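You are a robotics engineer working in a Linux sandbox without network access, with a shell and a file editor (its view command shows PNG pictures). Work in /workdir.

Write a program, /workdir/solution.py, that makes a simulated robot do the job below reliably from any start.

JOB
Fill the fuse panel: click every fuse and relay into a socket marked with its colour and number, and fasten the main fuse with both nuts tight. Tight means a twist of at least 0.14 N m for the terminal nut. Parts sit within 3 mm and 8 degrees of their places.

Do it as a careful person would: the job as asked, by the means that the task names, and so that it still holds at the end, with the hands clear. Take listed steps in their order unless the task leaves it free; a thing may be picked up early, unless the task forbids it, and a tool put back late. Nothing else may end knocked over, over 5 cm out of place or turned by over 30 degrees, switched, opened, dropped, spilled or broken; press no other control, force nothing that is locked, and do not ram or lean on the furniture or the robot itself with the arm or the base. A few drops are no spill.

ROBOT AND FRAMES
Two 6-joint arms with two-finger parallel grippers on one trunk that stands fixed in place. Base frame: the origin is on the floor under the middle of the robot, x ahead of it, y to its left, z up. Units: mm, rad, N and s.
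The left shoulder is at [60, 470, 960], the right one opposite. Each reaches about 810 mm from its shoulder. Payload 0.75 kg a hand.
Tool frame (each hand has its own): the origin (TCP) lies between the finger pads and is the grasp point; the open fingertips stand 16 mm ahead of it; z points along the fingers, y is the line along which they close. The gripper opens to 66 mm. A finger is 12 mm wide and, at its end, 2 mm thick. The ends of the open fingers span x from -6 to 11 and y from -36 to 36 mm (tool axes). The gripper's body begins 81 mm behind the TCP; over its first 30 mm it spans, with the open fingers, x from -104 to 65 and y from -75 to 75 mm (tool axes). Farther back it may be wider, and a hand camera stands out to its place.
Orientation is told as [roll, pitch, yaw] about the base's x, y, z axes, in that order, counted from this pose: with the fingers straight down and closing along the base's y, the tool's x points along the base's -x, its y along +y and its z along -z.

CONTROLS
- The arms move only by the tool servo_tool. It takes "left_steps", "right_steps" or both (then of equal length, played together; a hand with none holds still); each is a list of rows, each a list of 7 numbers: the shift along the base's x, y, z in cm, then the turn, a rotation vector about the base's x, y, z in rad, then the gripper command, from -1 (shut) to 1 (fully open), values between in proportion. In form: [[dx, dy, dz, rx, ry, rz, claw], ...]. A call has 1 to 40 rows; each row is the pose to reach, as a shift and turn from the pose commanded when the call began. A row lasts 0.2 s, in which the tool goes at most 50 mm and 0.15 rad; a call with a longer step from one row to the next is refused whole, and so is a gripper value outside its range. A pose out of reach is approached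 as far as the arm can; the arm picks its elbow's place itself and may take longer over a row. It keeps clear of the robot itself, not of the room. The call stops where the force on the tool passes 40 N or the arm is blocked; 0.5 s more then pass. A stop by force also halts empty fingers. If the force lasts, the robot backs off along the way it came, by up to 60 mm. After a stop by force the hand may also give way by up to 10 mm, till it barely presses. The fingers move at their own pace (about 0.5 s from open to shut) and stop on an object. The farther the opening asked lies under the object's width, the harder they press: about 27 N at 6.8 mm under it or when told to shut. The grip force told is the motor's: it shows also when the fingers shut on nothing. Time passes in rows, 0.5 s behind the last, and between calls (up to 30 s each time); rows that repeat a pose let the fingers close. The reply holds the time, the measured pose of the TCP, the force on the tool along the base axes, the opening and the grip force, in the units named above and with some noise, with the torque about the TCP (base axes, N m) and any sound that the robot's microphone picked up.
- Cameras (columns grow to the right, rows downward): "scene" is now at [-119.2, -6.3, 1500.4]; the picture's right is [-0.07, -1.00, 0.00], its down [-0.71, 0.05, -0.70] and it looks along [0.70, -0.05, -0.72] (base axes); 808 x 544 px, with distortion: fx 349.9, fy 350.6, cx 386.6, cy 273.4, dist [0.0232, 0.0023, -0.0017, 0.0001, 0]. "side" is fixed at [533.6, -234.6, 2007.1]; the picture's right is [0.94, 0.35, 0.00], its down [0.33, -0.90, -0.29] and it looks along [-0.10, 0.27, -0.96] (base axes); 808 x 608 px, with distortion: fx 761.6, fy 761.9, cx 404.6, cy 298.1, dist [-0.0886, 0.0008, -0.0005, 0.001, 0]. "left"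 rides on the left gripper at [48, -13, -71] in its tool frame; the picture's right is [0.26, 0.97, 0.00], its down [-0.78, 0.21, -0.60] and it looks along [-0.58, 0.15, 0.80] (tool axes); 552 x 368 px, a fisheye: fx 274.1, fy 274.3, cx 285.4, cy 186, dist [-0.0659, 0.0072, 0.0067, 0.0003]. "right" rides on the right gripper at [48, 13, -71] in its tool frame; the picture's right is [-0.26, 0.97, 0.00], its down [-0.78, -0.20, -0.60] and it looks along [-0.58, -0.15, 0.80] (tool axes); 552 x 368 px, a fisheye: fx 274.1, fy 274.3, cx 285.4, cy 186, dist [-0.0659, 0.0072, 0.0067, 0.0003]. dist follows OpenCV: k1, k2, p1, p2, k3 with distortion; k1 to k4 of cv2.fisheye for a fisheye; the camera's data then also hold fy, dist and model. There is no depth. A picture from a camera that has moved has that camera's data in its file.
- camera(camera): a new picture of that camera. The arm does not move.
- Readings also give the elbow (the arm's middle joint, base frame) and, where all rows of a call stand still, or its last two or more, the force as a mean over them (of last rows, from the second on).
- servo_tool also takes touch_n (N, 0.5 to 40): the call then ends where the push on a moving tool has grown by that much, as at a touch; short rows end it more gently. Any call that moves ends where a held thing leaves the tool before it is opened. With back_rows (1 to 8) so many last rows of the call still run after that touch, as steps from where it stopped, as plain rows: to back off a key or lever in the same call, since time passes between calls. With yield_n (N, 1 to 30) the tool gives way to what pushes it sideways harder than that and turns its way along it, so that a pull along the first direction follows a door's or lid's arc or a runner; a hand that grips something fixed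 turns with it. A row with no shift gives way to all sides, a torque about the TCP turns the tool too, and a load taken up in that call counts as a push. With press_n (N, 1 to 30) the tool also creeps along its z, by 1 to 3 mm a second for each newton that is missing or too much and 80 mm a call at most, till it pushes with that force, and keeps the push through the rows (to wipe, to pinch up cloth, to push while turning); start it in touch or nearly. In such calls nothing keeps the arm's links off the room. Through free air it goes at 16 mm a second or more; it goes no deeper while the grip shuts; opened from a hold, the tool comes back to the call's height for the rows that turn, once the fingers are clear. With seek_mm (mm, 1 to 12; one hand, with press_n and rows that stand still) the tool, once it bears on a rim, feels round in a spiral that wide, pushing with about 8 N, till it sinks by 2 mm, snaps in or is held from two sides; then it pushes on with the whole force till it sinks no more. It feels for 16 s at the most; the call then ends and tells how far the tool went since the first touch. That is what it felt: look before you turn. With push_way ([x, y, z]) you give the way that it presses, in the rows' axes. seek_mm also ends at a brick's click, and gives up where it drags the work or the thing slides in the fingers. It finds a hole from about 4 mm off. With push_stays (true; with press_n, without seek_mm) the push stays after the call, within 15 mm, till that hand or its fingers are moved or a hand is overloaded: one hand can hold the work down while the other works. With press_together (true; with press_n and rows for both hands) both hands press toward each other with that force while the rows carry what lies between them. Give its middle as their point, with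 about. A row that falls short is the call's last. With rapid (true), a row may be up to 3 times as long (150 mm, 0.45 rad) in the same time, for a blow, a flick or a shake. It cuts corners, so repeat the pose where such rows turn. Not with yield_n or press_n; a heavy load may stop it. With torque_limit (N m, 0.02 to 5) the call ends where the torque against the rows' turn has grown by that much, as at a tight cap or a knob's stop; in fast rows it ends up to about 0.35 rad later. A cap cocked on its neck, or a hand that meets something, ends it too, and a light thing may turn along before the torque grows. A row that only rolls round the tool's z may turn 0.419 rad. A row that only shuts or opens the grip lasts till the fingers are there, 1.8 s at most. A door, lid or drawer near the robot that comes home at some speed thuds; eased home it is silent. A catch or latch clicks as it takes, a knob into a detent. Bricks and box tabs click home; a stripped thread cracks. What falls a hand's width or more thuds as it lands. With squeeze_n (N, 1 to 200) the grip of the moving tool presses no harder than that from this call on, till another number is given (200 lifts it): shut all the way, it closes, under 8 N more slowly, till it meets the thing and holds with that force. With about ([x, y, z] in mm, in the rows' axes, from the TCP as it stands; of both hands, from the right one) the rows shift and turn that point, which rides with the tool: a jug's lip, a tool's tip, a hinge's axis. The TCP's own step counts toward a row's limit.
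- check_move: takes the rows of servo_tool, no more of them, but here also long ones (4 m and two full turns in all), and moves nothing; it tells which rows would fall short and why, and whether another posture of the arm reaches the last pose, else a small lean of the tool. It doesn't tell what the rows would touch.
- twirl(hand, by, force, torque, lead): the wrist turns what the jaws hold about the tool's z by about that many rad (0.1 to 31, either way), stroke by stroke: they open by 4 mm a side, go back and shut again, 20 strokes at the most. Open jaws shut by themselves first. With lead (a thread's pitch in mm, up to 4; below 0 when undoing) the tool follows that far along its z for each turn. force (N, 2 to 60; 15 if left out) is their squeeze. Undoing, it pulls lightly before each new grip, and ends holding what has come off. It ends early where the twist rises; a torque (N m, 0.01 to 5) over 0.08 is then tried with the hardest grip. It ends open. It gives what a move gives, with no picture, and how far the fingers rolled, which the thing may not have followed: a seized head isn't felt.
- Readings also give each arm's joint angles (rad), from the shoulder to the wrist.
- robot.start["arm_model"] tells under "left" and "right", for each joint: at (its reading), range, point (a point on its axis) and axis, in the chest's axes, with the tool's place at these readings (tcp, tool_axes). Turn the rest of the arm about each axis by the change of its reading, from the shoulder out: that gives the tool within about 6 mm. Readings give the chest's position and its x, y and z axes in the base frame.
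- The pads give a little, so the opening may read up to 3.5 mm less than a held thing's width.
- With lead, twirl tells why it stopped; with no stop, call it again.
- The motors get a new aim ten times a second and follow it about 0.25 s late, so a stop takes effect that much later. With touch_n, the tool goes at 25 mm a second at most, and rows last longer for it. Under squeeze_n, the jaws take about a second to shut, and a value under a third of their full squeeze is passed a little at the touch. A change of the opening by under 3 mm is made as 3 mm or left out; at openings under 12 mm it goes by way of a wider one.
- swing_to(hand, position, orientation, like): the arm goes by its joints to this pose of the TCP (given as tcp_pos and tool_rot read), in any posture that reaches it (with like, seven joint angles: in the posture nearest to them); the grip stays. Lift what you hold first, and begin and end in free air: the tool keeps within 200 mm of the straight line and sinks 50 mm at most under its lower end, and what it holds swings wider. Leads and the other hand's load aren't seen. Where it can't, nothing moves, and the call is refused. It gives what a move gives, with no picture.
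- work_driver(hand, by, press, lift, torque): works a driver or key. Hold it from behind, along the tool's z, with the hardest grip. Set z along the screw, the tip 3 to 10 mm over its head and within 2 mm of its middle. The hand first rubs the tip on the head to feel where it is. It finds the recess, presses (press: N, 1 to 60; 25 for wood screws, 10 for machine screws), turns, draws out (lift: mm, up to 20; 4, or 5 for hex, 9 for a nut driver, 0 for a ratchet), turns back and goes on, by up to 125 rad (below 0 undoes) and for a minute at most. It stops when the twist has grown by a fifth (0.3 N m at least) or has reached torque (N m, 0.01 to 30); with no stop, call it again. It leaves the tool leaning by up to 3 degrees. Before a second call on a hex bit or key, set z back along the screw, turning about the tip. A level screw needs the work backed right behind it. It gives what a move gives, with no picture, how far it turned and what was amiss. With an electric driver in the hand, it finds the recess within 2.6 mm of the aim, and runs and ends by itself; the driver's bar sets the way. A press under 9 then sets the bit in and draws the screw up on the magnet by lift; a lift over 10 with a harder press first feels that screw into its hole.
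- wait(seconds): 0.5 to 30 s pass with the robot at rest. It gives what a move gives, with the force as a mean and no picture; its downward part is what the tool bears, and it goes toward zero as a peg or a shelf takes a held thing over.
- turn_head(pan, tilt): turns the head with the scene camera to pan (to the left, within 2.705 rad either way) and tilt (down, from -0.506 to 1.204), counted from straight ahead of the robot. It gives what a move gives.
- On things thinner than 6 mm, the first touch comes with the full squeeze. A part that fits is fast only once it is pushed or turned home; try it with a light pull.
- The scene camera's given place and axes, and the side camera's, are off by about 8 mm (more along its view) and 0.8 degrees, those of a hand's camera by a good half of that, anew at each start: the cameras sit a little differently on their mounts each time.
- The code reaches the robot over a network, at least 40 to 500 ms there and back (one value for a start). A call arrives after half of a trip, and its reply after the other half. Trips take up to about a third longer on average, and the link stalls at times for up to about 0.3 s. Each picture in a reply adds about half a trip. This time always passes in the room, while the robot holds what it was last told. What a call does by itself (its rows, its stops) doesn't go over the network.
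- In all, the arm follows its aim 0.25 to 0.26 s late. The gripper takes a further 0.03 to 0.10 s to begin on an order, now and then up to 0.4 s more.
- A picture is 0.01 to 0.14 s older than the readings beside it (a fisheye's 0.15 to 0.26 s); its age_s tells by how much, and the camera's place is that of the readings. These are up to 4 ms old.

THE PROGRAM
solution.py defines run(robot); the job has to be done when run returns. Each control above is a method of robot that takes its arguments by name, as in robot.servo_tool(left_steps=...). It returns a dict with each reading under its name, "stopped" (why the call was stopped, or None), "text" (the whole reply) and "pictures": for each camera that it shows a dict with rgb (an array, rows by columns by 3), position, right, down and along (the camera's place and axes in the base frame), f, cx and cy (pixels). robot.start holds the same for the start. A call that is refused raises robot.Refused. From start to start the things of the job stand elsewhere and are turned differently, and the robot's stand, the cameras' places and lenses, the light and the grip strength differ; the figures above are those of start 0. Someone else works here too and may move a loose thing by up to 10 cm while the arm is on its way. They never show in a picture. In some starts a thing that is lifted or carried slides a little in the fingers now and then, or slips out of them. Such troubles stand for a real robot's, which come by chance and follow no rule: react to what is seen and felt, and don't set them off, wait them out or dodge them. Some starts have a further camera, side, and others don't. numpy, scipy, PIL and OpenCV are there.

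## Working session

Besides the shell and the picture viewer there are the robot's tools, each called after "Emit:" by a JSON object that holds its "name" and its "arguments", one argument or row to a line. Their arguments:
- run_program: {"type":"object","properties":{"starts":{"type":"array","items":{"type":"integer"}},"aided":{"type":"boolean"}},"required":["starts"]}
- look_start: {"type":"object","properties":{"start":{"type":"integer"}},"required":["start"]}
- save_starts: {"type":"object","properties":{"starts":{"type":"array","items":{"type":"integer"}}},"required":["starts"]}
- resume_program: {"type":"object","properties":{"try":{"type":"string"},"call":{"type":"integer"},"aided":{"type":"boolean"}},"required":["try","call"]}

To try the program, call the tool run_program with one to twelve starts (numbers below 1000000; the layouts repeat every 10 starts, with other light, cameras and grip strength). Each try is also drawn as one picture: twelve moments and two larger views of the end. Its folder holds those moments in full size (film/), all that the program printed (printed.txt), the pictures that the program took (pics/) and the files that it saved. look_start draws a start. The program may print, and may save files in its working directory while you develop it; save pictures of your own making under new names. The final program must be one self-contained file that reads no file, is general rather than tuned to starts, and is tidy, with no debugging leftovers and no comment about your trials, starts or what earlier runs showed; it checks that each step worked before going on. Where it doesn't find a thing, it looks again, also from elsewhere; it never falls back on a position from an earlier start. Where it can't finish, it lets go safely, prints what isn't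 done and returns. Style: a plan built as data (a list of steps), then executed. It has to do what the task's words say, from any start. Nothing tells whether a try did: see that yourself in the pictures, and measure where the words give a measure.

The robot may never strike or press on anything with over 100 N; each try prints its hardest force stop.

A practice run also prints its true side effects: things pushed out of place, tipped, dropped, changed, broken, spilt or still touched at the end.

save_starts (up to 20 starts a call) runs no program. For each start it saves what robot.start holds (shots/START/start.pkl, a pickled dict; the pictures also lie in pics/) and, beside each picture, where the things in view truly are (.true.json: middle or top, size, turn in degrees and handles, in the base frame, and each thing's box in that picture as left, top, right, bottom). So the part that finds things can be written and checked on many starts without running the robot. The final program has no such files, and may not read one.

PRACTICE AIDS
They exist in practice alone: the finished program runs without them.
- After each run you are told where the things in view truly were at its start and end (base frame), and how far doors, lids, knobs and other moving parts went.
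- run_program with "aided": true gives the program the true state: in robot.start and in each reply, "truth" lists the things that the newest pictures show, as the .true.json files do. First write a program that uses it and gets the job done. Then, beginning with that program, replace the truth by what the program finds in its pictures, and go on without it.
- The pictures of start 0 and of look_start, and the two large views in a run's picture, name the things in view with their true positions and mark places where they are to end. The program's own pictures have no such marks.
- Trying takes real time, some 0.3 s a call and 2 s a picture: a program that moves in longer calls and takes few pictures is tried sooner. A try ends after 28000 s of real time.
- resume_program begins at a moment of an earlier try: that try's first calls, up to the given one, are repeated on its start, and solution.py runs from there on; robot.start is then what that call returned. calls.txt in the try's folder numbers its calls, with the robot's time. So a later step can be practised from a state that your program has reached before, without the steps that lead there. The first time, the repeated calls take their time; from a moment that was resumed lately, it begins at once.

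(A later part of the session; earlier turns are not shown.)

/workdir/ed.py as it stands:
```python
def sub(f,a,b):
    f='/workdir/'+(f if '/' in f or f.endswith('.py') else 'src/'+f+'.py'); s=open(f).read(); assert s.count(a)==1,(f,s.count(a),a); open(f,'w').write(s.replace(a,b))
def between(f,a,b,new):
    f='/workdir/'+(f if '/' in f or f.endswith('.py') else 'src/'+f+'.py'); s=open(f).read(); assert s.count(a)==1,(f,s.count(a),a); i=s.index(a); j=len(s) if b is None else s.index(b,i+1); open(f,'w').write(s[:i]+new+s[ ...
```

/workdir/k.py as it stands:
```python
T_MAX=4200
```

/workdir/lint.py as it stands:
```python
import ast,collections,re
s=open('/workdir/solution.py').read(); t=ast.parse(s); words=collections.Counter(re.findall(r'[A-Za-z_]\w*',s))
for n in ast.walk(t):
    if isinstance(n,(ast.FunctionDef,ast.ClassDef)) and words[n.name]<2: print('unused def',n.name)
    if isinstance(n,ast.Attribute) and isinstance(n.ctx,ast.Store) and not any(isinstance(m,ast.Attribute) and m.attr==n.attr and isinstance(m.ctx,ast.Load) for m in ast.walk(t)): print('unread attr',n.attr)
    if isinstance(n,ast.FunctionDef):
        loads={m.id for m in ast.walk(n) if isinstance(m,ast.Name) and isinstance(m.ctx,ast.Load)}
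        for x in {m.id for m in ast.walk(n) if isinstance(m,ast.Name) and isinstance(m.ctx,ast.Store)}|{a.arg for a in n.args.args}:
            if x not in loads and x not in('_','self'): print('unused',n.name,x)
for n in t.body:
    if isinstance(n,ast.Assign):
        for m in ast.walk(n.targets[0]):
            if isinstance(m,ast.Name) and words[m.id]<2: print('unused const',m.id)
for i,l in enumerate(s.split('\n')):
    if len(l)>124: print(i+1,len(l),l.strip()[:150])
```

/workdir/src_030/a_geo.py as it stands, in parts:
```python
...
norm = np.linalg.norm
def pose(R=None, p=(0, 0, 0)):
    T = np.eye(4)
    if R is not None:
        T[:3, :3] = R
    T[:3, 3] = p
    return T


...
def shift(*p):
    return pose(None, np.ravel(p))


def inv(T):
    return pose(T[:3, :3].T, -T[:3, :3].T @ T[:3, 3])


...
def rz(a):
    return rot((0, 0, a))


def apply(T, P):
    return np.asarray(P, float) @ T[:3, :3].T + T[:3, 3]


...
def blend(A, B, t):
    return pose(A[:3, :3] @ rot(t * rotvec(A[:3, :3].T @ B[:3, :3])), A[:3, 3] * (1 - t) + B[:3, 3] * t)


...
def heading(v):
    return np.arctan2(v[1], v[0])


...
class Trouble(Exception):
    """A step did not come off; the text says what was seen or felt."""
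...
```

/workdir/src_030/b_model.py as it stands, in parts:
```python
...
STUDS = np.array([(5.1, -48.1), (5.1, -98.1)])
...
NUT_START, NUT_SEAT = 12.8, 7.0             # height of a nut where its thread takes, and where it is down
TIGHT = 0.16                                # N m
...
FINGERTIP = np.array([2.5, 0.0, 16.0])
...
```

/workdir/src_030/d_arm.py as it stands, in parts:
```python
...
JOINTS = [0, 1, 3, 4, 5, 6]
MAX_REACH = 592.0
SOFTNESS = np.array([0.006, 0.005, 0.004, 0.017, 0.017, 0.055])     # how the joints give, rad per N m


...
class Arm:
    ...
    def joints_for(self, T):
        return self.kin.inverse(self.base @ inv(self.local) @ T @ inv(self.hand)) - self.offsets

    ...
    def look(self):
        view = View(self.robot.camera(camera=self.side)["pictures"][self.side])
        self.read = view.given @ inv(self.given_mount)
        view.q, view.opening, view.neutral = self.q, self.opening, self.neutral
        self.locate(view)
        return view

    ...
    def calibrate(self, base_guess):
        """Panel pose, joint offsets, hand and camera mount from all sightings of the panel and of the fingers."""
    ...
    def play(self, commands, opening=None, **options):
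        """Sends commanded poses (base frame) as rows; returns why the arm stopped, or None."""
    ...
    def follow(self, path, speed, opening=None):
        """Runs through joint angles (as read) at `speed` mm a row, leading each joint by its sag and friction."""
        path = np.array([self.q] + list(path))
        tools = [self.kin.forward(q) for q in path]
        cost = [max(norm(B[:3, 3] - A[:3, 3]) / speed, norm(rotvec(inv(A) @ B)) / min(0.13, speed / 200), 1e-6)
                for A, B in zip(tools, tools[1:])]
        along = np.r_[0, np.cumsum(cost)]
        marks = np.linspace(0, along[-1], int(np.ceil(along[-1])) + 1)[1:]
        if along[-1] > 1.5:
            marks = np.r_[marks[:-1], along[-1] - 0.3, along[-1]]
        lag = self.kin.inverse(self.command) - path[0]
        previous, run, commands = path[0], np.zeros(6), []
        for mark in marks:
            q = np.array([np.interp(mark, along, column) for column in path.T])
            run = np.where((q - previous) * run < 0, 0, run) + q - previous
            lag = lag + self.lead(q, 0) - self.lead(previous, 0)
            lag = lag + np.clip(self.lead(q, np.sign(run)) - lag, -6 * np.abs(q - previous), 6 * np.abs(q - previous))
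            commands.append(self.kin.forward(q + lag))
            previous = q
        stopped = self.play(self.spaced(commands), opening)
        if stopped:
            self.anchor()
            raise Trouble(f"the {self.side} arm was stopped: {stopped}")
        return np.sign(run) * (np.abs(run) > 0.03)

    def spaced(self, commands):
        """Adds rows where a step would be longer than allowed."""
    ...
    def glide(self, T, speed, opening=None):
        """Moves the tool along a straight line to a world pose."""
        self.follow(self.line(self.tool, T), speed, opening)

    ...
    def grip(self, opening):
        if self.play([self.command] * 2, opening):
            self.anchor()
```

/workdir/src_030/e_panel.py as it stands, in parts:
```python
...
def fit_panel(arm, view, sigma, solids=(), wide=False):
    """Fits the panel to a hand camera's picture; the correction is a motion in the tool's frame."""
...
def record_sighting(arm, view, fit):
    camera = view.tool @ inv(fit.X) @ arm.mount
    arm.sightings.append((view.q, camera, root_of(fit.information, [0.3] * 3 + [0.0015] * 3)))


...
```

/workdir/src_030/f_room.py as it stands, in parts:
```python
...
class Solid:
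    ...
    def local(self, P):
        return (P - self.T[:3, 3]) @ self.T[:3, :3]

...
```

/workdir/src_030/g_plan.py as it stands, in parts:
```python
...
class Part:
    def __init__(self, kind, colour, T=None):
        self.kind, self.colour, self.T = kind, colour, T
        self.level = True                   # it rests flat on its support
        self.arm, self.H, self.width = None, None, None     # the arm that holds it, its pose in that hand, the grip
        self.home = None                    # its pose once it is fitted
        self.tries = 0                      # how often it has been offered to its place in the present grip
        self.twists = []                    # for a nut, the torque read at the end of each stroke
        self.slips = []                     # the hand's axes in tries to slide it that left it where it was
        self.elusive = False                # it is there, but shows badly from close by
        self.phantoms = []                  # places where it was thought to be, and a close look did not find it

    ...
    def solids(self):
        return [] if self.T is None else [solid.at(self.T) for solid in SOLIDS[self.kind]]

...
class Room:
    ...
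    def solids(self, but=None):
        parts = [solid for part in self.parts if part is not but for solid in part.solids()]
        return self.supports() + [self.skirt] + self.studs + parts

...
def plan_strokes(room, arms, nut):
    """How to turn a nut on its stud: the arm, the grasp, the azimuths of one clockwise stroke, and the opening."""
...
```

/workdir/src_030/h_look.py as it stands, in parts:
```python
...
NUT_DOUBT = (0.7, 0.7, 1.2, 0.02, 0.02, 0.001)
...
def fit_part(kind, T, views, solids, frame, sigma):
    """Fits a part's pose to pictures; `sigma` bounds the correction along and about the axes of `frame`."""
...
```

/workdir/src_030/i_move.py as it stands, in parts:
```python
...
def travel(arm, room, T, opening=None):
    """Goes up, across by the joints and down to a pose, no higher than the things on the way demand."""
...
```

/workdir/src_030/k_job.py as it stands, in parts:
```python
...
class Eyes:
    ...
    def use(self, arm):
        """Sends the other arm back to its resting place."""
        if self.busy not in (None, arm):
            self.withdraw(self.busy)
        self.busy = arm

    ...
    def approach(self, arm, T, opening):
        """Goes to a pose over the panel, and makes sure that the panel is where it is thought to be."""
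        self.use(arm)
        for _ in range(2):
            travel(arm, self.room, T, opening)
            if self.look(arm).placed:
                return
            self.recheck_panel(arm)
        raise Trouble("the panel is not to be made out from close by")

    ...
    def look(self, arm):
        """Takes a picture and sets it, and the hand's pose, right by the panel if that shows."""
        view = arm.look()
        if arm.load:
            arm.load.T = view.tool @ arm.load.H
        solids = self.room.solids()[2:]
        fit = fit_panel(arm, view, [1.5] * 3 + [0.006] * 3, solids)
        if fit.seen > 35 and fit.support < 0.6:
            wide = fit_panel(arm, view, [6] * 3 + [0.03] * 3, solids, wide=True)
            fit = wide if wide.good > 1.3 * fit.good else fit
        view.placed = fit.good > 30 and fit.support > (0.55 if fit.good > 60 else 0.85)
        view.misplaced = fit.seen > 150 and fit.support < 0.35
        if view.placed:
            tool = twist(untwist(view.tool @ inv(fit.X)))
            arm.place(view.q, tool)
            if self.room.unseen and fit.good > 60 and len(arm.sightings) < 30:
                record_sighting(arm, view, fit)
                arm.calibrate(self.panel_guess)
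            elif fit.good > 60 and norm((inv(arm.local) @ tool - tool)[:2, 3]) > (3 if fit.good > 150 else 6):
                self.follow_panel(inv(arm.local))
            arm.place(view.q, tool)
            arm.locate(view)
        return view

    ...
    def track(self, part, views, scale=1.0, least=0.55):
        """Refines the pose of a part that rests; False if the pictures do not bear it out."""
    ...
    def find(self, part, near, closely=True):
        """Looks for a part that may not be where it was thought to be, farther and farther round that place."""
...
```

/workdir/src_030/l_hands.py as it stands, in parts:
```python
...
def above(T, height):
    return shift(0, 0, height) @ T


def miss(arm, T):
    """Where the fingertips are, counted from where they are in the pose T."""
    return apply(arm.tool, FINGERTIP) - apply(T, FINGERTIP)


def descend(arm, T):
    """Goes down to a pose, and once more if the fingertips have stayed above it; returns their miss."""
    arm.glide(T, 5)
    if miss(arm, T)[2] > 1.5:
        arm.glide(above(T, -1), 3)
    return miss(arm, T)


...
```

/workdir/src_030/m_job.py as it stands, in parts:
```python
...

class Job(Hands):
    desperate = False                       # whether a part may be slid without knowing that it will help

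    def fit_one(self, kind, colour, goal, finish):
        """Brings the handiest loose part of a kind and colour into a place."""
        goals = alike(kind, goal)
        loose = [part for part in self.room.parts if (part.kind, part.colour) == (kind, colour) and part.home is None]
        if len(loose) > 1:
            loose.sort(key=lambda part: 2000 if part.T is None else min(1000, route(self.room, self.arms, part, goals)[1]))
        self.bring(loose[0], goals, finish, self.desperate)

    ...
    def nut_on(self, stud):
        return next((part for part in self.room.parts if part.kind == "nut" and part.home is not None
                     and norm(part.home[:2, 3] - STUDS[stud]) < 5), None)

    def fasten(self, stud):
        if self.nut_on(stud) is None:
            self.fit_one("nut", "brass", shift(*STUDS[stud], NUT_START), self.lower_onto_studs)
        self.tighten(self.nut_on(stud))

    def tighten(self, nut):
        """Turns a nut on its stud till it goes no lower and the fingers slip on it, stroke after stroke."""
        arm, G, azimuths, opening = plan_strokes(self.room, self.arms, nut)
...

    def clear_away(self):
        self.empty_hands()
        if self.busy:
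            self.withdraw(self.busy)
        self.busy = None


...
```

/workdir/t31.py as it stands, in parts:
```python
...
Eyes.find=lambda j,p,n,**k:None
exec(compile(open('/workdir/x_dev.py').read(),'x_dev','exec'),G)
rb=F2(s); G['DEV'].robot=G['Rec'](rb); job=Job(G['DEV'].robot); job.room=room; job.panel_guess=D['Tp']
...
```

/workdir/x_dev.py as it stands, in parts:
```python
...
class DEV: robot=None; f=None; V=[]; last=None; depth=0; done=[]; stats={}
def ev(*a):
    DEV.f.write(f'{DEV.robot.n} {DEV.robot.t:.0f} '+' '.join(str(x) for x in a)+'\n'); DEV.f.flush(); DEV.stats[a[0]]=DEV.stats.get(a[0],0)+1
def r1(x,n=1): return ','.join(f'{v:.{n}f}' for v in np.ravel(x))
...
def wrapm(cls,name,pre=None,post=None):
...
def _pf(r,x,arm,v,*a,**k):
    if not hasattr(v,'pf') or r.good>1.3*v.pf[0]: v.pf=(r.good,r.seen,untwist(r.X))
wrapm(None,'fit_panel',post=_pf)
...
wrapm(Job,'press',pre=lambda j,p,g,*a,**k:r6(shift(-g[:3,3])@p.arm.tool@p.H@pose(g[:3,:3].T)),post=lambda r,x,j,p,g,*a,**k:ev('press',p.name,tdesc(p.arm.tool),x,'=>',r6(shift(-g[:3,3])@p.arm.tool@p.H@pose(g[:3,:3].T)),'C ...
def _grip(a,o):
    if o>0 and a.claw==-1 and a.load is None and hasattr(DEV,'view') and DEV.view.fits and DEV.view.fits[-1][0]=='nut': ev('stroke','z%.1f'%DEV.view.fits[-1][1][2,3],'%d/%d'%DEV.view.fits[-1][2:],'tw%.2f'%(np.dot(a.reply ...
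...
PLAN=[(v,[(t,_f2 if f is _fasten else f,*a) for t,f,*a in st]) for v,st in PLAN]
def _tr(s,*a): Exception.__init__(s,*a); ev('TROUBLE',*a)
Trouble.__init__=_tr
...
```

View /workdir/v/o1.png

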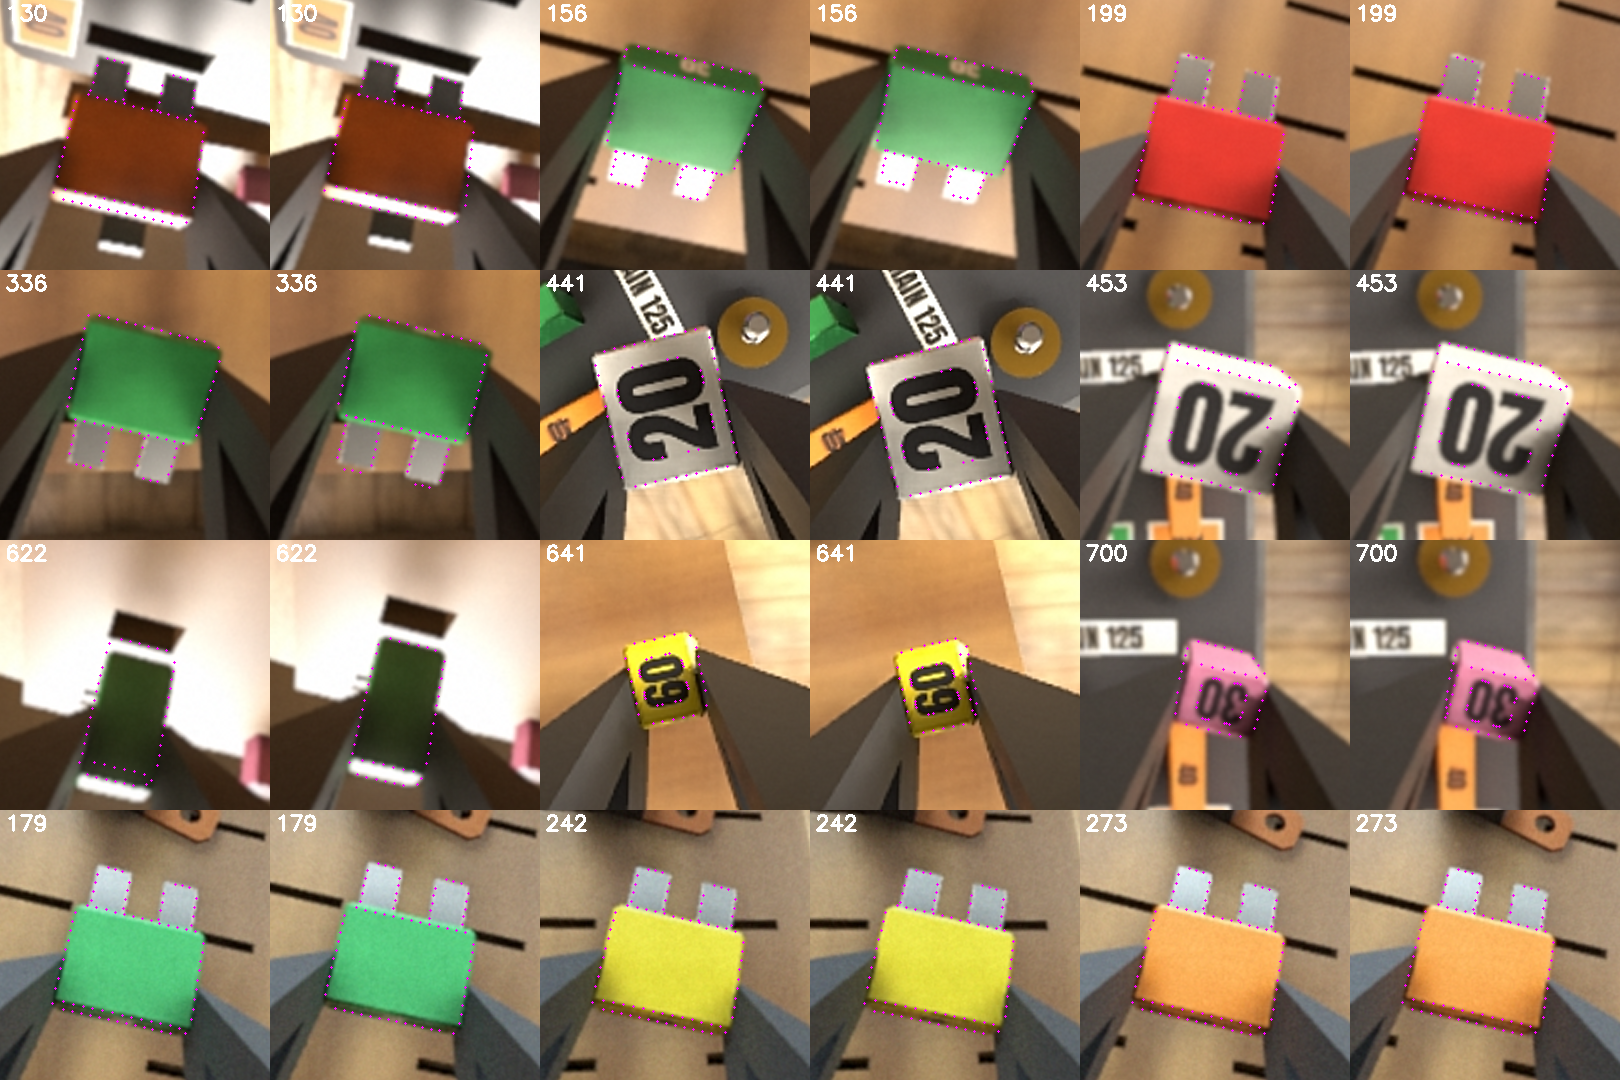

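```bash
cd /workdir; cat ed.py mk.sh; python3 - <<'E'
from ed import *
sub('src/d_arm.py',"        self.read = view.given @ inv(self.given_mount)\n","")
sub('src/d_arm.py',"stopped = self.play(self.spaced(commands), opening)","stopped = self.play(self.spaced(commands) + commands[-1:] * SETTLING_ROWS, opening)")
sub('src/d_arm.py',"MAX_REACH = 592.0\n","MAX_REACH = 592.0\nSETTLING_ROWS = 2                           # a picture is a little old: the arm has to be at rest before it is taken\n")
sub('src/k_job.py',"""        if fit.seen > 35 and fit.support < 0.6:
            wide = fit_panel(arm, view, [6] * 3 + [0.03] * 3, solids, wide=True)
            fit = wide if wide.good > 1.3 * fit.good else fit
""","""        if fit.seen > 35 and fit.support < 0.92:
            wide = fit_panel(arm, view, [6] * 3 + [0.03] * 3, solids, wide=True)
            fit = wide if wide.good > 1.08 * fit.good + 6 else fit
""")
sub('src/k_job.py',"""            if self.room.unseen and fit.good > 60 and len(arm.sightings) < 30:
                record_sighting(arm, view, fit)
                arm.calibrate(self.panel_guess)
            elif fit.good > 60 and norm((inv(arm.local) @ tool - tool)[:2, 3]) > (3 if fit.good > 150 else 6):
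""","""            moved_by = norm((inv(arm.local) @ tool - tool)[:2, 3]) + 60 * abs(heading(arm.local[:3, 0]))
            if self.room.unseen and fit.good > 60 and len(arm.sightings) < 30:
                record_sighting(arm, view, fit)
                arm.calibrate(self.panel_guess)
            elif fit.good > 60 and moved_by > (3.5 if fit.good > 150 else 6.5):
""")
sub('src/k_job.py',"""        \"\"\"Goes to a pose over the panel, and makes sure that the panel is where it is thought to be.\"\"\"
        self.use(arm)
        for _ in range(2):
            travel(arm, self.room, T, opening)
            if self.look(arm).placed:
                return
""","""        \"\"\"Goes to a pose over the panel; returns a picture from there that shows where the panel is.\"\"\"
        self.use(arm)
        for _ in range(2):
            travel(arm, self.room, T, opening)
            if (view := self.look(arm)).placed:
                return view
""")
sub('src/g_plan.py',"        self.twists = []                    # for a nut, the torque read at the end of each stroke\n","")
between('src/m_job.py',"    def fasten(self, stud):","    def clear_away(self):",'''    def fasten(self, stud):
        if self.nut_on(stud) is None:
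            self.fit_one("nut", "brass", shift(*STUDS[stud], NUT_START), self.lower_onto_studs)
        twist_felt = Wrench(self, self.nut_on(stud)).tighten()
        print(f"Nut {stud + 1} is down, and holds against {twist_felt:.2f} N m.")

''')
sub('src/m_job.py','''class Job(Hands):
''','''class Wrench:
    """A hand that turns a nut on its stud: it grips, swings round the stud, opens and swings back."""

    def __init__(self, eyes, nut):
        self.eyes, self.nut = eyes, nut
        self.arm, self.G, self.azimuths, self.opening = plan_strokes(eyes.room, eyes.arms, nut)
        # For either end of a stroke: the robot's base as the picture there has it, and what makes up for the arm's lag.
        self.bases, self.leads = [], np.zeros((2, 3))

    def tools(self):
        return [shift(self.nut.home[:3, 3]) @ pose(rz(azimuth)) @ self.G for azimuth in self.azimuths]

    def on_stud(self, view):
        """Whether the picture bears the nut out; if not, it is looked for, and counts as loose unless it is there."""
        nut, home = self.nut, self.nut.home
        if self.eyes.track(nut, [view], 0.3, 0.36):
            return True
        nut.home = None
        self.eyes.find(nut, home[:3, 3])
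        if norm((nut.T - home)[:2, 3]) > 3 or nut.T[2, 2] < 0.95:
            raise Trouble("the nut is not on its stud")
        nut.home = shift(*home[:2, 3], nut.T[2, 3])
        return False

    def engage(self):
        arm = self.arm
        for _ in range(3):
            view = self.eyes.approach(arm, above(self.tools()[0], 15), self.opening)
            if self.on_stud(view) and descend(arm, self.tools()[0])[2] < 4:
                self.bases = [arm.local @ inv(arm.base)] * 2
                return
        raise Trouble("the fingers do not get down to the nut")

    def measure(self, end):
        """Takes the panel's place and the nut's height from a picture at one end of the stroke."""
        arm, nut, view = self.arm, self.nut, self.eyes.look(self.arm)
        self.bases[end] = arm.local @ inv(arm.base) if view.placed else self.bases[0]
        T, fit = fit_part("nut", nut.home, [view], self.eyes.room.solids(nut), nut.home, NUT_DOUBT)
        if fit.support > 0.42 and view.placed:
            nut.T = nut.home = above(nut.home, 0.75 * (T - nut.home)[2, 3])
        elif fit.support <= 0.42 and not view.placed:
            raise Trouble("the panel has moved under the hand")

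    def swing(self, end):
        """Goes round the stud to one end of the stroke; returns the twist about the stud that is read there."""
        arm, path = self.arm, []
        for share, T in zip(np.linspace(0, 1, len(self.azimuths)), self.tools()[::2 * end - 1]):
            arm.local = blend(self.bases[1 - end], self.bases[end], share) @ arm.base
            path.append(arm.joints_for(shift(share * self.leads[end]) @ T))
        arm.follow(path, 26)
        return np.dot(arm.reply[arm.side + "_moment"], arm.read[:3, 2]) / arm.read[2, 2]

    def correct(self, end):
        """Learns from where a swing with open fingers has ended; a hand on the nut tells nothing of its lag."""
        self.leads[end] = np.clip(self.leads[end] - 0.6 * miss(self.arm, self.tools()[-end]), -5, 5)

    def stroke(self, gripping, looking):
        """One clockwise swing; returns the twist at its end."""
        arm = self.arm
        if gripping:
            arm.grip(0)
            if not 15 < arm.opening < 26:
                raise Trouble(f"the fingers closed to {arm.opening:.0f} mm on the nut")
        felt = self.swing(1)
        if gripping:
            arm.grip(self.opening)
        if looking:
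            self.measure(1)
        if not gripping:
            self.correct(1)
        return felt

    def swing_back(self, looking):
        self.swing(0)
        if looking:
            self.measure(0)
        self.correct(0)

    def tighten(self):
        """Turns the nut till it goes no lower and the fingers slip on it; returns the twist that it then bears."""
        self.engage()
        idle, seated = [], []
        sink = abs(self.azimuths[-1] - self.azimuths[0]) / (2 * np.pi)
        for count in range(int((self.nut.home[2, 3] - NUT_SEAT + 2) / sink) + 20):
            gripping, looking = count > 2, count < 3 or count % 2 == 0
            felt, height = self.stroke(gripping, looking), self.nut.home[2, 3] - NUT_SEAT
            if not gripping or height > 1.5:
                idle.append(felt)
            elif height < 0.7:
                seated.append(felt)
            self.swing_back(looking)
            if len(seated) > 5 and (borne := np.median(seated[-5:]) - np.median(idle)) > TIGHT:
                self.arm.glide(above(self.arm.tool, 25), 8)
                return borne
        raise Trouble("the nut does not come tight")


class Job(Hands):
''')
s=open('x_dev.py').read()
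a=s.index("def _grip(a,o):"); b=s.index("def _tr(s,*a)")
s=s[:a]+'''wrapm(Arm,'grip',post=lambda r,x,a,o:o==0 and a.load is None and not(DEV.view.fits and DEV.view.fits[-1][0]=='nut' and DEV.view.fits[-1][1][2,3]>3) and ev('grip','op',a.opening,'F',a.reply[a.side+'_grip_force'],r1(apply(a.tool,FINGERTIP))))
def _sw(r,x,w,end):
    a=w.arm
    if end==0: DEV.back=miss(a,w.tools()[0]); return
    f=[f for f in DEV.view.fits if f[0]=='nut']
    ev('stroke','z%.1f'%w.nut.home[2,3],'%d/%d'%f[-1][2:] if f else '-','tw%.2f'%r,'op',a.opening,'start',r1(x),'end',r1(miss(a,w.tools()[-1])),'lead',r1(w.leads,0),'p%d/%d'%DEV.view.pf[:2])
wrapm(Wrench,'swing',pre=lambda w,e:miss(w.arm,w.tools()[0]),post=_sw)
wrapm(Job,'offer',post=lambda r,x,j,p,g,h:None)
'''+s[b:]
s=s.replace("if not hasattr(v,'pf') or r.good>1.3*v.pf[0]","if not hasattr(v,'pf') or r.good>1.08*v.pf[0]+6")
open('x_dev.py','w').write(s)
E
./mk.sh src/*.py x_dev.py k.py; python3 lint.py; cat t31.py | head -60
```

```text
def sub(f,a,b):
    f='/workdir/'+(f if '/' in f or f.endswith('.py') else 'src/'+f+'.py'); s=open(f).read(); assert s.count(a)==1,(f,s.count(a),a); open(f,'w').write(s.replace(a,b))
def between(f,a,b,new):
    f='/workdir/'+(f if '/' in f or f.endswith('.py') else 'src/'+f+'.py'); s=open(f).read(); assert s.count(a)==1,(f,s.count(a),a); i=s.index(a); j=len(s) if b is None else s.index(b,i+1); open(f,'w').write(s[:i]+new+s[j:])
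#!/bin/bash
# usage: mk.sh files... -> solution.py
cat "$@" | grep -v '^from \(geo\|kin\|base\) import' > /workdir/solution.py
unused _look x
unused _pf arm
unused _pf x
unused _look2 arm
unused _look2 x
unused _fit x
unused _fit T
unused run Job
unused def __getattr__
unused def persistent_id
unused persistent_id s
unused def persistent_load
unused persistent_load s
unread attr back
unused const wrap
unused const M6
2367 141 DEV.f.write(f'{DEV.robot.n} {DEV.robot.t:.0f} '+' '.join(str(x) for x in a)+'\n'); DEV.f.flush(); DEV.stats[a[0]]=DEV.stats.get(a[0],0)+1
2370 142 def tdesc(T): return 'lean%.0f%s az%.0f'%(np.degrees(np.arccos(np.clip(-T[2,2],-1,1))),'h' if T[2,0]>0 else 'l',np.degrees(heading(-T[:3,2])))
2392 210 v.n,v.h,v.fits=DEV.robot.n,arm.side,[]; DEV.V.append(v.__dict__ and {'n':v.n}); v.meta=DEV.V[-1]; v.meta.update(h=v.h,q=v.q,opening=v.opening,neutral=
2397 166 def _look2(v,x,job,arm): v.meta.update(T=v.T,tool=v.tool,pf=v.pf,placed=v.placed,parts=[(p.kind,p.colour,p.T) for p in job.room.parts if p.T is not No
2404 277 wrapm(Eyes,'track',pre=lambda j,p,*a:p.T,post=lambda r,T,j,p,vs,*a:(len(vs)==1 or not r) and ev('track' if r else 'TRACKFAIL',p.name,f'{DEV.last[1].go
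2406 240 wrapm(Hands,'gauge',pre=lambda j,p,*a:p.H,post=lambda v,H,j,p,*a:ev('gauge',p.name,'%d/%d'%(DEV.held.good,DEV.held.seen),'d%.1f'%DEV.held.X[2,3],'n%d'
2407 214 wrapm(Hands,'pick',pre=lambda j,p,l:ev('pick',p.name,l.arm.side,l.width,r1(p.middle,0),tdesc(l.source@l.G),'sl%.0f'%l.arm.slack(l.source@l.G),'->',r1(
2414 156 wrapm(None,'plan_drag',post=lambda r,x,room,a,p,o:ev('dragplan',round(r[0],1),*(() if r[1] is None else (tdesc(r[1]),r1(r[2],0),o,'sl%.0f'%a.slack(r[1
2417 142 wrapm(Eyes,'find',pre=lambda j,p,n,**k:ev('FIND',p.name,r1(n,0)),post=lambda r,x,j,p,n,**k:ev('found',r1(p.middle,0),r1(p.T[2,:3],2),p.level))
2421 205 wrapm(None,'detect',pre=lambda *a,**k:setattr(DEV,'m',[]),post=lambda r,x,p,*a,**k:ev('detect' if r else 'undetected',p.name,r1(sorted(DEV.m)[::-1][:3
2422 197 wrapm(Eyes,'take_stock',post=lambda r,x,j,*a:ev('stock',len(j.views),[r1(h.T[:2,3],0)+'@%.0f'%np.degrees(heading(h.T[:3,0])) for h in j.room.holders],
2423 529 wrapm(Job,'press',pre=lambda j,p,g,*a,**k:r6(shift(-g[:3,3])@p.arm.tool@p.H@pose(g[:3,:3].T)),post=lambda r,x,j,p,g,*a,**k:ev('press',p.name,tdesc(p.a
2424 240 wrapm(Arm,'grip',post=lambda r,x,a,o:o==0 and a.load is None and not(DEV.view.fits and DEV.view.fits[-1][0]=='nut' and DEV.view.fits[-1][1][2,3]>3) an
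2429 190 ev('stroke','z%.1f'%w.nut.home[2,3],'%d/%d'%f[-1][2:] if f else '-','tw%.2f'%r,'op',a.opening,'start',r1(x),'end',r1(miss(a,w.tools()[-1])),'lead',r1(
2459 253 import resource; print(resource.getrusage(0).ru_maxrss//1024,'MB',len(DEV.done),'steps',round(DEV.robot.t),'s',round(_time.time()-t),'real',{k:v for k
# executor flow with fake robot and mocked vision
from t20 import *
from fake import Fake
import dev,os
s=int(sys.argv[1]); D,S,room=full(s); os.makedirs('/tmp/fk',exist_ok=True); os.chdir('/tmp/fk')
G=dev.__dict__
class F2(Fake):
    Refused=ValueError
    def servo_tool(s,**k):
        r=Fake.servo_tool(s,**k)
        for a in job.arms:
            if a.side+'_steps' in k and a.claw==-1: r[a.side+'_opening']=s.st[a.side+'_opening']=(a.load.width if a.load else W[0])-1.2; r[a.side+'_moment']=[0,0,.3*any(p.kind=='nut' and p.home is not None and p.T[2,3]<7.3 and len(p.twists)>15 for p in job.room.parts)]
            if 'press_n' in k and a.load:
                g=GOAL[0]@inv(a.load.H); s.T[a.side]=a.kin.forward(a.joints_for(g)); r=s.rep(); r['heard']='snap'
        return r
    def swing_to(s,**k): return s.rep()
W=[20];GOAL=[None]
G['fit_part']=lambda kind,T,*a,**k:((shift(0,0,-.4)@T if kind=='nut' and T[2,3]>7 and len(a)>3 and a[3] is NUT_DOUBT else T),Fit(np.eye(4),np.eye(6),100,100))
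G['fit_held']=lambda p,v,*a:(v.tool@p.H,Fit(np.eye(4),np.eye(6),100,100)); G['upside_down']=lambda *a:False
G['fit_panel']=lambda *a,**k:Fit(np.eye(4),np.eye(6),300,300)
Arm.lead=lambda s,q,w:0*q; Arm.learn=lambda s,w:None
_p=Hands.pick
def pk(j,p,l): W[0]=l.width; _p(j,p,l); W[0]=20
Hands.pick=pk
_q=Job.press
def pr(j,p,g,*a,**k): GOAL[0]=g; return _q(j,p,g,*a,**k)
Job.press=pr
Eyes.find=lambda j,p,n,**k:None
exec(compile(open('/workdir/x_dev.py').read(),'x_dev','exec'),G)
rb=F2(s); G['DEV'].robot=G['Rec'](rb); job=Job(G['DEV'].robot); job.room=room; job.panel_guess=D['Tp']
for a in job.arms:
    st=D['arms'][a.side]
    for k in('base','offsets','hand','mount'): setattr(a,k,getattr(st,k))
G['DEV'].done=[st[0] for _,stage in PLAN[:4] for st in stage]
def mk(r):
    job.robot=r
    for a in job.arms: a.robot=r
    return job
G['Job']=mk; G['checkpoint']=lambda j:None
G['run'](rb)
```

```bash
cd /workdir; sed -i "s/ and len(p.twists)>15//; s/r\[a.side+'_moment'\]=\[0,0,.3\*any(p.kind=='nut' and p.home is not None and p.T\[2,3\]<7.3 for p in job.room.parts)\]/r[a.side+'_moment']=[0,0,.3*any(p.kind=='nut' and p.home is not None and p.T[2,3]<7.3 and norm(p.T[:2,3]-apply(a.tool,FINGERTIP)[:2])<9 for p in job.room.parts)]/" t31.py; ./mk.sh src/*.py; python3 lint.py; time python3 t31.py 1 2>&1 | tail -5; grep -A32 "strokes" /tmp/fk/ev.txt | head -12 | cut -c1-150; ./mk.sh src/*.py x_dev.py k.py
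```

```text
Nut 1 is down, and holds against 0.30 N m.
Nut 2 is down, and holds against 0.30 N m.
326 MB 26 steps 1380 s 24 real {'press': 20}
469 915 strokes left lean23l az-0 16 31
472 924 track brass nut 100/100 0.0,0.0,0.0 0.0,0.0,0.0 panel 300/300 0.0,0.0,0.0
474 931 stroke z12.8 100/100 tw0.00 op 31.0 start -0.0,-0.0,0.0 end -0.0,0.0,0.0 lead 0,0,0,0,0,0 p300/300
478 939 stroke z12.2 100/100 tw0.00 op 31.0 start 0.0,-0.0,0.3 end 0.0,0.0,-0.2 lead -0,0,-0,0,-0,-0 p300/300
482 948 stroke z11.6 100/100 tw0.00 op 31.0 start -0.0,0.0,0.1 end 0.0,-0.0,-0.3 lead -0,0,-0,-0,-0,-0 p300/300
487 957 stroke z11.0 100/100 tw-0.00 op 18.8 start 0.0,-0.0,0.0 end 0.0,-0.0,-0.3 lead -0,0,-0,-0,-0,-0 p300/300
491 967 stroke z11.0 100/100 tw-0.00 op 18.8 start -0.0,0.0,-0.3 end 0.0,-0.0,-0.3 lead -0,0,-0,-0,-0,-0 p300/300
497 978 stroke z10.4 100/100 tw-0.00 op 18.8 start -0.0,-0.0,0.2 end -0.0,0.0,-0.3 lead -0,0,-0,-0,-0,-0 p300/300
501 988 stroke z10.4 100/100 tw-0.00 op 18.8 start 0.0,-0.0,-0.2 end -0.0,0.0,-0.3 lead -0,0,-0,-0,-0,-0 p300/300
507 999 stroke z9.8 100/100 tw-0.00 op 18.8 start 0.0,0.0,0.2 end 0.0,-0.0,-0.3 lead -0,0,-0,-0,-0,-0 p300/300
511 1009 stroke z9.8 100/100 tw-0.00 op 18.8 start 0.0,-0.0,-0.2 end 0.0,-0.0,-0.3 lead -0,0,-0,-0,-0,-0 p300/300
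517 1020 stroke z9.2 100/100 tw-0.00 op 18.8 start 0.0,-0.0,0.2 end -0.0,-0.0,-0.3 lead -0,0,-0,-0,-0,-0 p300/300
real	0m24.760s
user	0m29.394s
sys	0m0.513s
```

Emit:
{"name": "run_program", "arguments": {
  "starts": [47,53,58]
}}

```text
start 47: the program ran to its end; ended at 2763 s after 1294 calls; force stops 0; side effects: none; picture: runs/031_start47/film.png
truly, at the start (base frame, mm): main fuse middle [610.0, 314.0, 818.0], turned -7.0 degrees; green blade fuse middle [588.0, 443.0, 804.0], turned -167.0 degrees; yellow blade fuse middle [627.0, 165.0, 804.0], turned 171.0 degrees; blue blade fuse middle [364.0, 408.0, 804.0], turned 118.0 degrees; orange blade fuse middle [518.0, 430.0, 804.0], turned 157.0 degrees; yellow blade fuse middle [390.0, 482.0, 804.0], turned 104.0 degrees; red blade fuse middle [530.0, 508.0, 804.0], turned -10.0 degrees; green blade fuse middle [626.0, 390.0, 804.0], turned 0.0 degrees; orange blade fuse middle [424.0, 276.0, 804.0], turned -33.0 degrees; pink cartridge fuse middle [538.0, -43.0, 819.0], turned -86.0 degrees; yellow cartridge fuse middle [600.0, -134.0, 819.0], turned -86.0 degrees; green cartridge fuse middle [488.0, -95.0, 819.0], turned -86.0 degrees; pink cartridge fuse middle [546.0, -138.0, 819.0], turned -86.0 degrees; red cartridge fuse middle [592.0, -38.0, 819.0], turned -86.0 degrees; black relay middle [492.0, -143.0, 825.0], turned -86.0 degrees; white relay middle [596.0, -86.0, 825.0], turned -86.0 degrees
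truly, at the end (base frame, mm): main fuse middle [482.0, 58.0, 840.0], turned -90.0 degrees; green blade fuse middle [428.0, 63.0, 829.0], turned -91.0 degrees; yellow blade fuse middle [430.0, 208.0, 828.0], turned -91.0 degrees; blue blade fuse middle [430.0, 179.0, 828.0], turned -91.0 degrees; orange blade fuse middle [428.0, 34.0, 828.0], turned -91.0 degrees; yellow blade fuse middle [429.0, 121.0, 828.0], turned -91.0 degrees; red blade fuse middle [429.0, 92.0, 828.0], turned -90.0 degrees; green blade fuse middle [431.0, 237.0, 828.0], turned -91.0 degrees; orange blade fuse middle [430.0, 150.0, 828.0], turned -91.0 degrees; pink cartridge fuse middle [486.0, 238.0, 832.0], turned -90.0 degrees; yellow cartridge fuse middle [486.0, 209.0, 832.0], turned -90.0 degrees; green cartridge fuse middle [485.0, 180.0, 832.0], turned -91.0 degrees; pink cartridge fuse middle [485.0, 151.0, 832.0], turned -92.0 degrees; red cartridge fuse middle [485.0, 122.0, 832.0], turned -92.0 degrees; black relay middle [536.0, 53.0, 831.0], turned 89.0 degrees; white relay middle [537.0, 161.0, 831.0], turned -90.0 degrees
Nut 2 is down, and holds against 0.20 N m.
Not done: fasten nut 1 (the left arm was stopped: stopped in row 5 (left hand): the held thing left the tool; the commanded pose is now the measured one).
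397 MB 25 steps 2763 s 4159 real {'press': 28, 'LIFTOFF': 2, 'TRACKFAIL': 3, 'FIND': 3, 'TROUBLE': 7, 'BACKOFF': 7, 'STOP': 3, 'FAILED': 3}

start 53: the program ran to its end; ended at 3047 s after 1413 calls; force stops 0; side effects: none; picture: runs/031_start53/film.png
truly, at the start (base frame, mm): main fuse middle [545.0, 200.0, 826.0], turned -15.0 degrees; green blade fuse middle [544.0, 320.0, 804.0], turned 163.0 degrees; yellow blade fuse middle [456.0, 181.0, 804.0], turned -27.0 degrees; blue blade fuse middle [500.0, 318.0, 804.0], turned -25.0 degrees; orange blade fuse middle [458.0, 110.0, 804.0], turned 118.0 degrees; yellow blade fuse middle [702.0, 108.0, 804.0], turned -55.0 degrees; red blade fuse middle [553.0, 411.0, 804.0], turned -49.0 degrees; green blade fuse middle [646.0, 382.0, 804.0], turned -88.0 degrees; orange blade fuse middle [589.0, 331.0, 804.0], turned -46.0 degrees; pink cartridge fuse middle [553.0, -159.0, 819.0], turned -93.0 degrees; yellow cartridge fuse middle [602.0, -257.0, 819.0], turned -93.0 degrees; green cartridge fuse middle [497.0, -204.0, 819.0], turned -93.0 degrees; pink cartridge fuse middle [548.0, -255.0, 819.0], turned -93.0 degrees; red cartridge fuse middle [607.0, -161.0, 819.0], turned -93.0 degrees; black relay middle [494.0, -252.0, 825.0], turned -93.0 degrees; white relay middle [604.0, -209.0, 825.0], turned -93.0 degrees
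truly, at the end (base frame, mm): main fuse middle [584.0, -45.0, 840.0], turned 89.0 degrees; green blade fuse middle [531.0, 134.0, 828.0], turned -90.0 degrees; yellow blade fuse middle [530.0, 18.0, 828.0], turned -90.0 degrees; blue blade fuse middle [531.0, 76.0, 828.0], turned -90.0 degrees; orange blade fuse middle [530.0, -69.0, 828.0], turned 89.0 degrees; yellow blade fuse middle [721.0, 131.0, 804.0], turned -59.0 degrees; red blade fuse middle [530.0, -11.0, 828.0], turned -90.0 degrees; green blade fuse middle [531.0, -40.0, 828.0], turned -90.0 degrees; orange blade fuse middle [530.0, 47.0, 828.0], turned -90.0 degrees; pink cartridge fuse middle [586.0, 136.0, 832.0], turned -91.0 degrees; yellow cartridge fuse middle [586.0, 107.0, 832.0], turned -90.0 degrees; green cartridge fuse middle [586.0, 78.0, 832.0], turned -91.0 degrees; pink cartridge fuse middle [586.0, 49.0, 832.0], turned -92.0 degrees; red cartridge fuse middle [586.0, 20.0, 832.0], turned -92.0 degrees; black relay middle [637.0, -49.0, 831.0], turned -89.0 degrees; white relay middle [637.0, 59.0, 832.0], turned -90.0 degrees
Nut 1 is down, and holds against 0.20 N m.
Nut 2 is down, and holds against 0.18 N m.
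Not done: click a blade into socket 2 (the fingers cannot get at the yellow blade).
312 MB 25 steps 3047 s 4347 real {'press': 27, 'TRACKFAIL': 12, 'FIND': 12, 'DRAG': 10, 'TROUBLE': 6, 'BACKOFF': 6, 'FAILED': 3, 'STOP': 1}

start 58: the program ran to its end; ended at 2459 s after 1152 calls; force stops 0; side effects: none; picture: runs/031_start58/film.png
truly, at the start (base frame, mm): main fuse middle [430.0, 329.0, 826.0], turned 101.0 degrees; green blade fuse middle [431.0, 458.0, 804.0], turned -13.0 degrees; yellow blade fuse middle [369.0, 473.0, 804.0], turned -131.0 degrees; blue blade fuse middle [548.0, 472.0, 804.0], turned -63.0 degrees; orange blade fuse middle [615.0, 216.0, 804.0], turned -20.0 degrees; yellow blade fuse middle [489.0, 475.0, 804.0], turned -138.0 degrees; red blade fuse middle [610.0, 371.0, 804.0], turned 171.0 degrees; green blade fuse middle [595.0, 263.0, 804.0], turned -128.0 degrees; orange blade fuse middle [358.0, 192.0, 804.0], turned 83.0 degrees; pink cartridge fuse middle [488.0, -29.0, 819.0], turned -90.0 degrees; yellow cartridge fuse middle [541.0, -125.0, 819.0], turned -90.0 degrees; green cartridge fuse middle [434.0, -77.0, 819.0], turned -90.0 degrees; pink cartridge fuse middle [487.0, -125.0, 819.0], turned -90.0 degrees; red cartridge fuse middle [542.0, -29.0, 819.0], turned -90.0 degrees; black relay middle [433.0, -125.0, 825.0], turned -90.0 degrees; white relay middle [542.0, -77.0, 825.0], turned -90.0 degrees
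truly, at the end (base frame, mm): main fuse middle [483.0, 55.0, 840.0], turned -91.0 degrees; green blade fuse middle [429.0, 60.0, 828.0], turned -91.0 degrees; yellow blade fuse middle [430.0, 205.0, 828.0], turned -91.0 degrees; blue blade fuse middle [430.0, 176.0, 828.0], turned -91.0 degrees; orange blade fuse middle [430.0, 147.0, 828.0], turned -91.0 degrees; yellow blade fuse middle [430.0, 118.0, 828.0], turned -90.0 degrees; red blade fuse middle [429.0, 89.0, 828.0], turned -90.0 degrees; green blade fuse middle [431.0, 234.0, 829.0], turned -91.0 degrees; orange blade fuse middle [429.0, 31.0, 828.0], turned -91.0 degrees; pink cartridge fuse middle [485.0, 149.0, 832.0], turned -90.0 degrees; yellow cartridge fuse middle [486.0, 207.0, 832.0], turned -91.0 degrees; green cartridge fuse middle [486.0, 178.0, 832.0], turned -90.0 degrees; pink cartridge fuse middle [486.0, 236.0, 832.0], turned -91.0 degrees; red cartridge fuse middle [485.0, 120.0, 832.0], turned -91.0 degrees; black relay middle [536.0, 50.0, 831.0], turned -90.0 degrees; white relay middle [537.0, 158.0, 831.0], turned -90.0 degrees
Nut 2 is down, and holds against 0.16 N m.
Nut 1 is down, and holds against 0.16 N m.
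449 MB 26 steps 2459 s 3937 real {'press': 27, 'FIND': 3, 'DRAG': 1, 'LIFTOFF': 1, 'TRACKFAIL': 1, 'TROUBLE': 2, 'BACKOFF': 2, 'STOP': 1, 'FAILED': 1}
```

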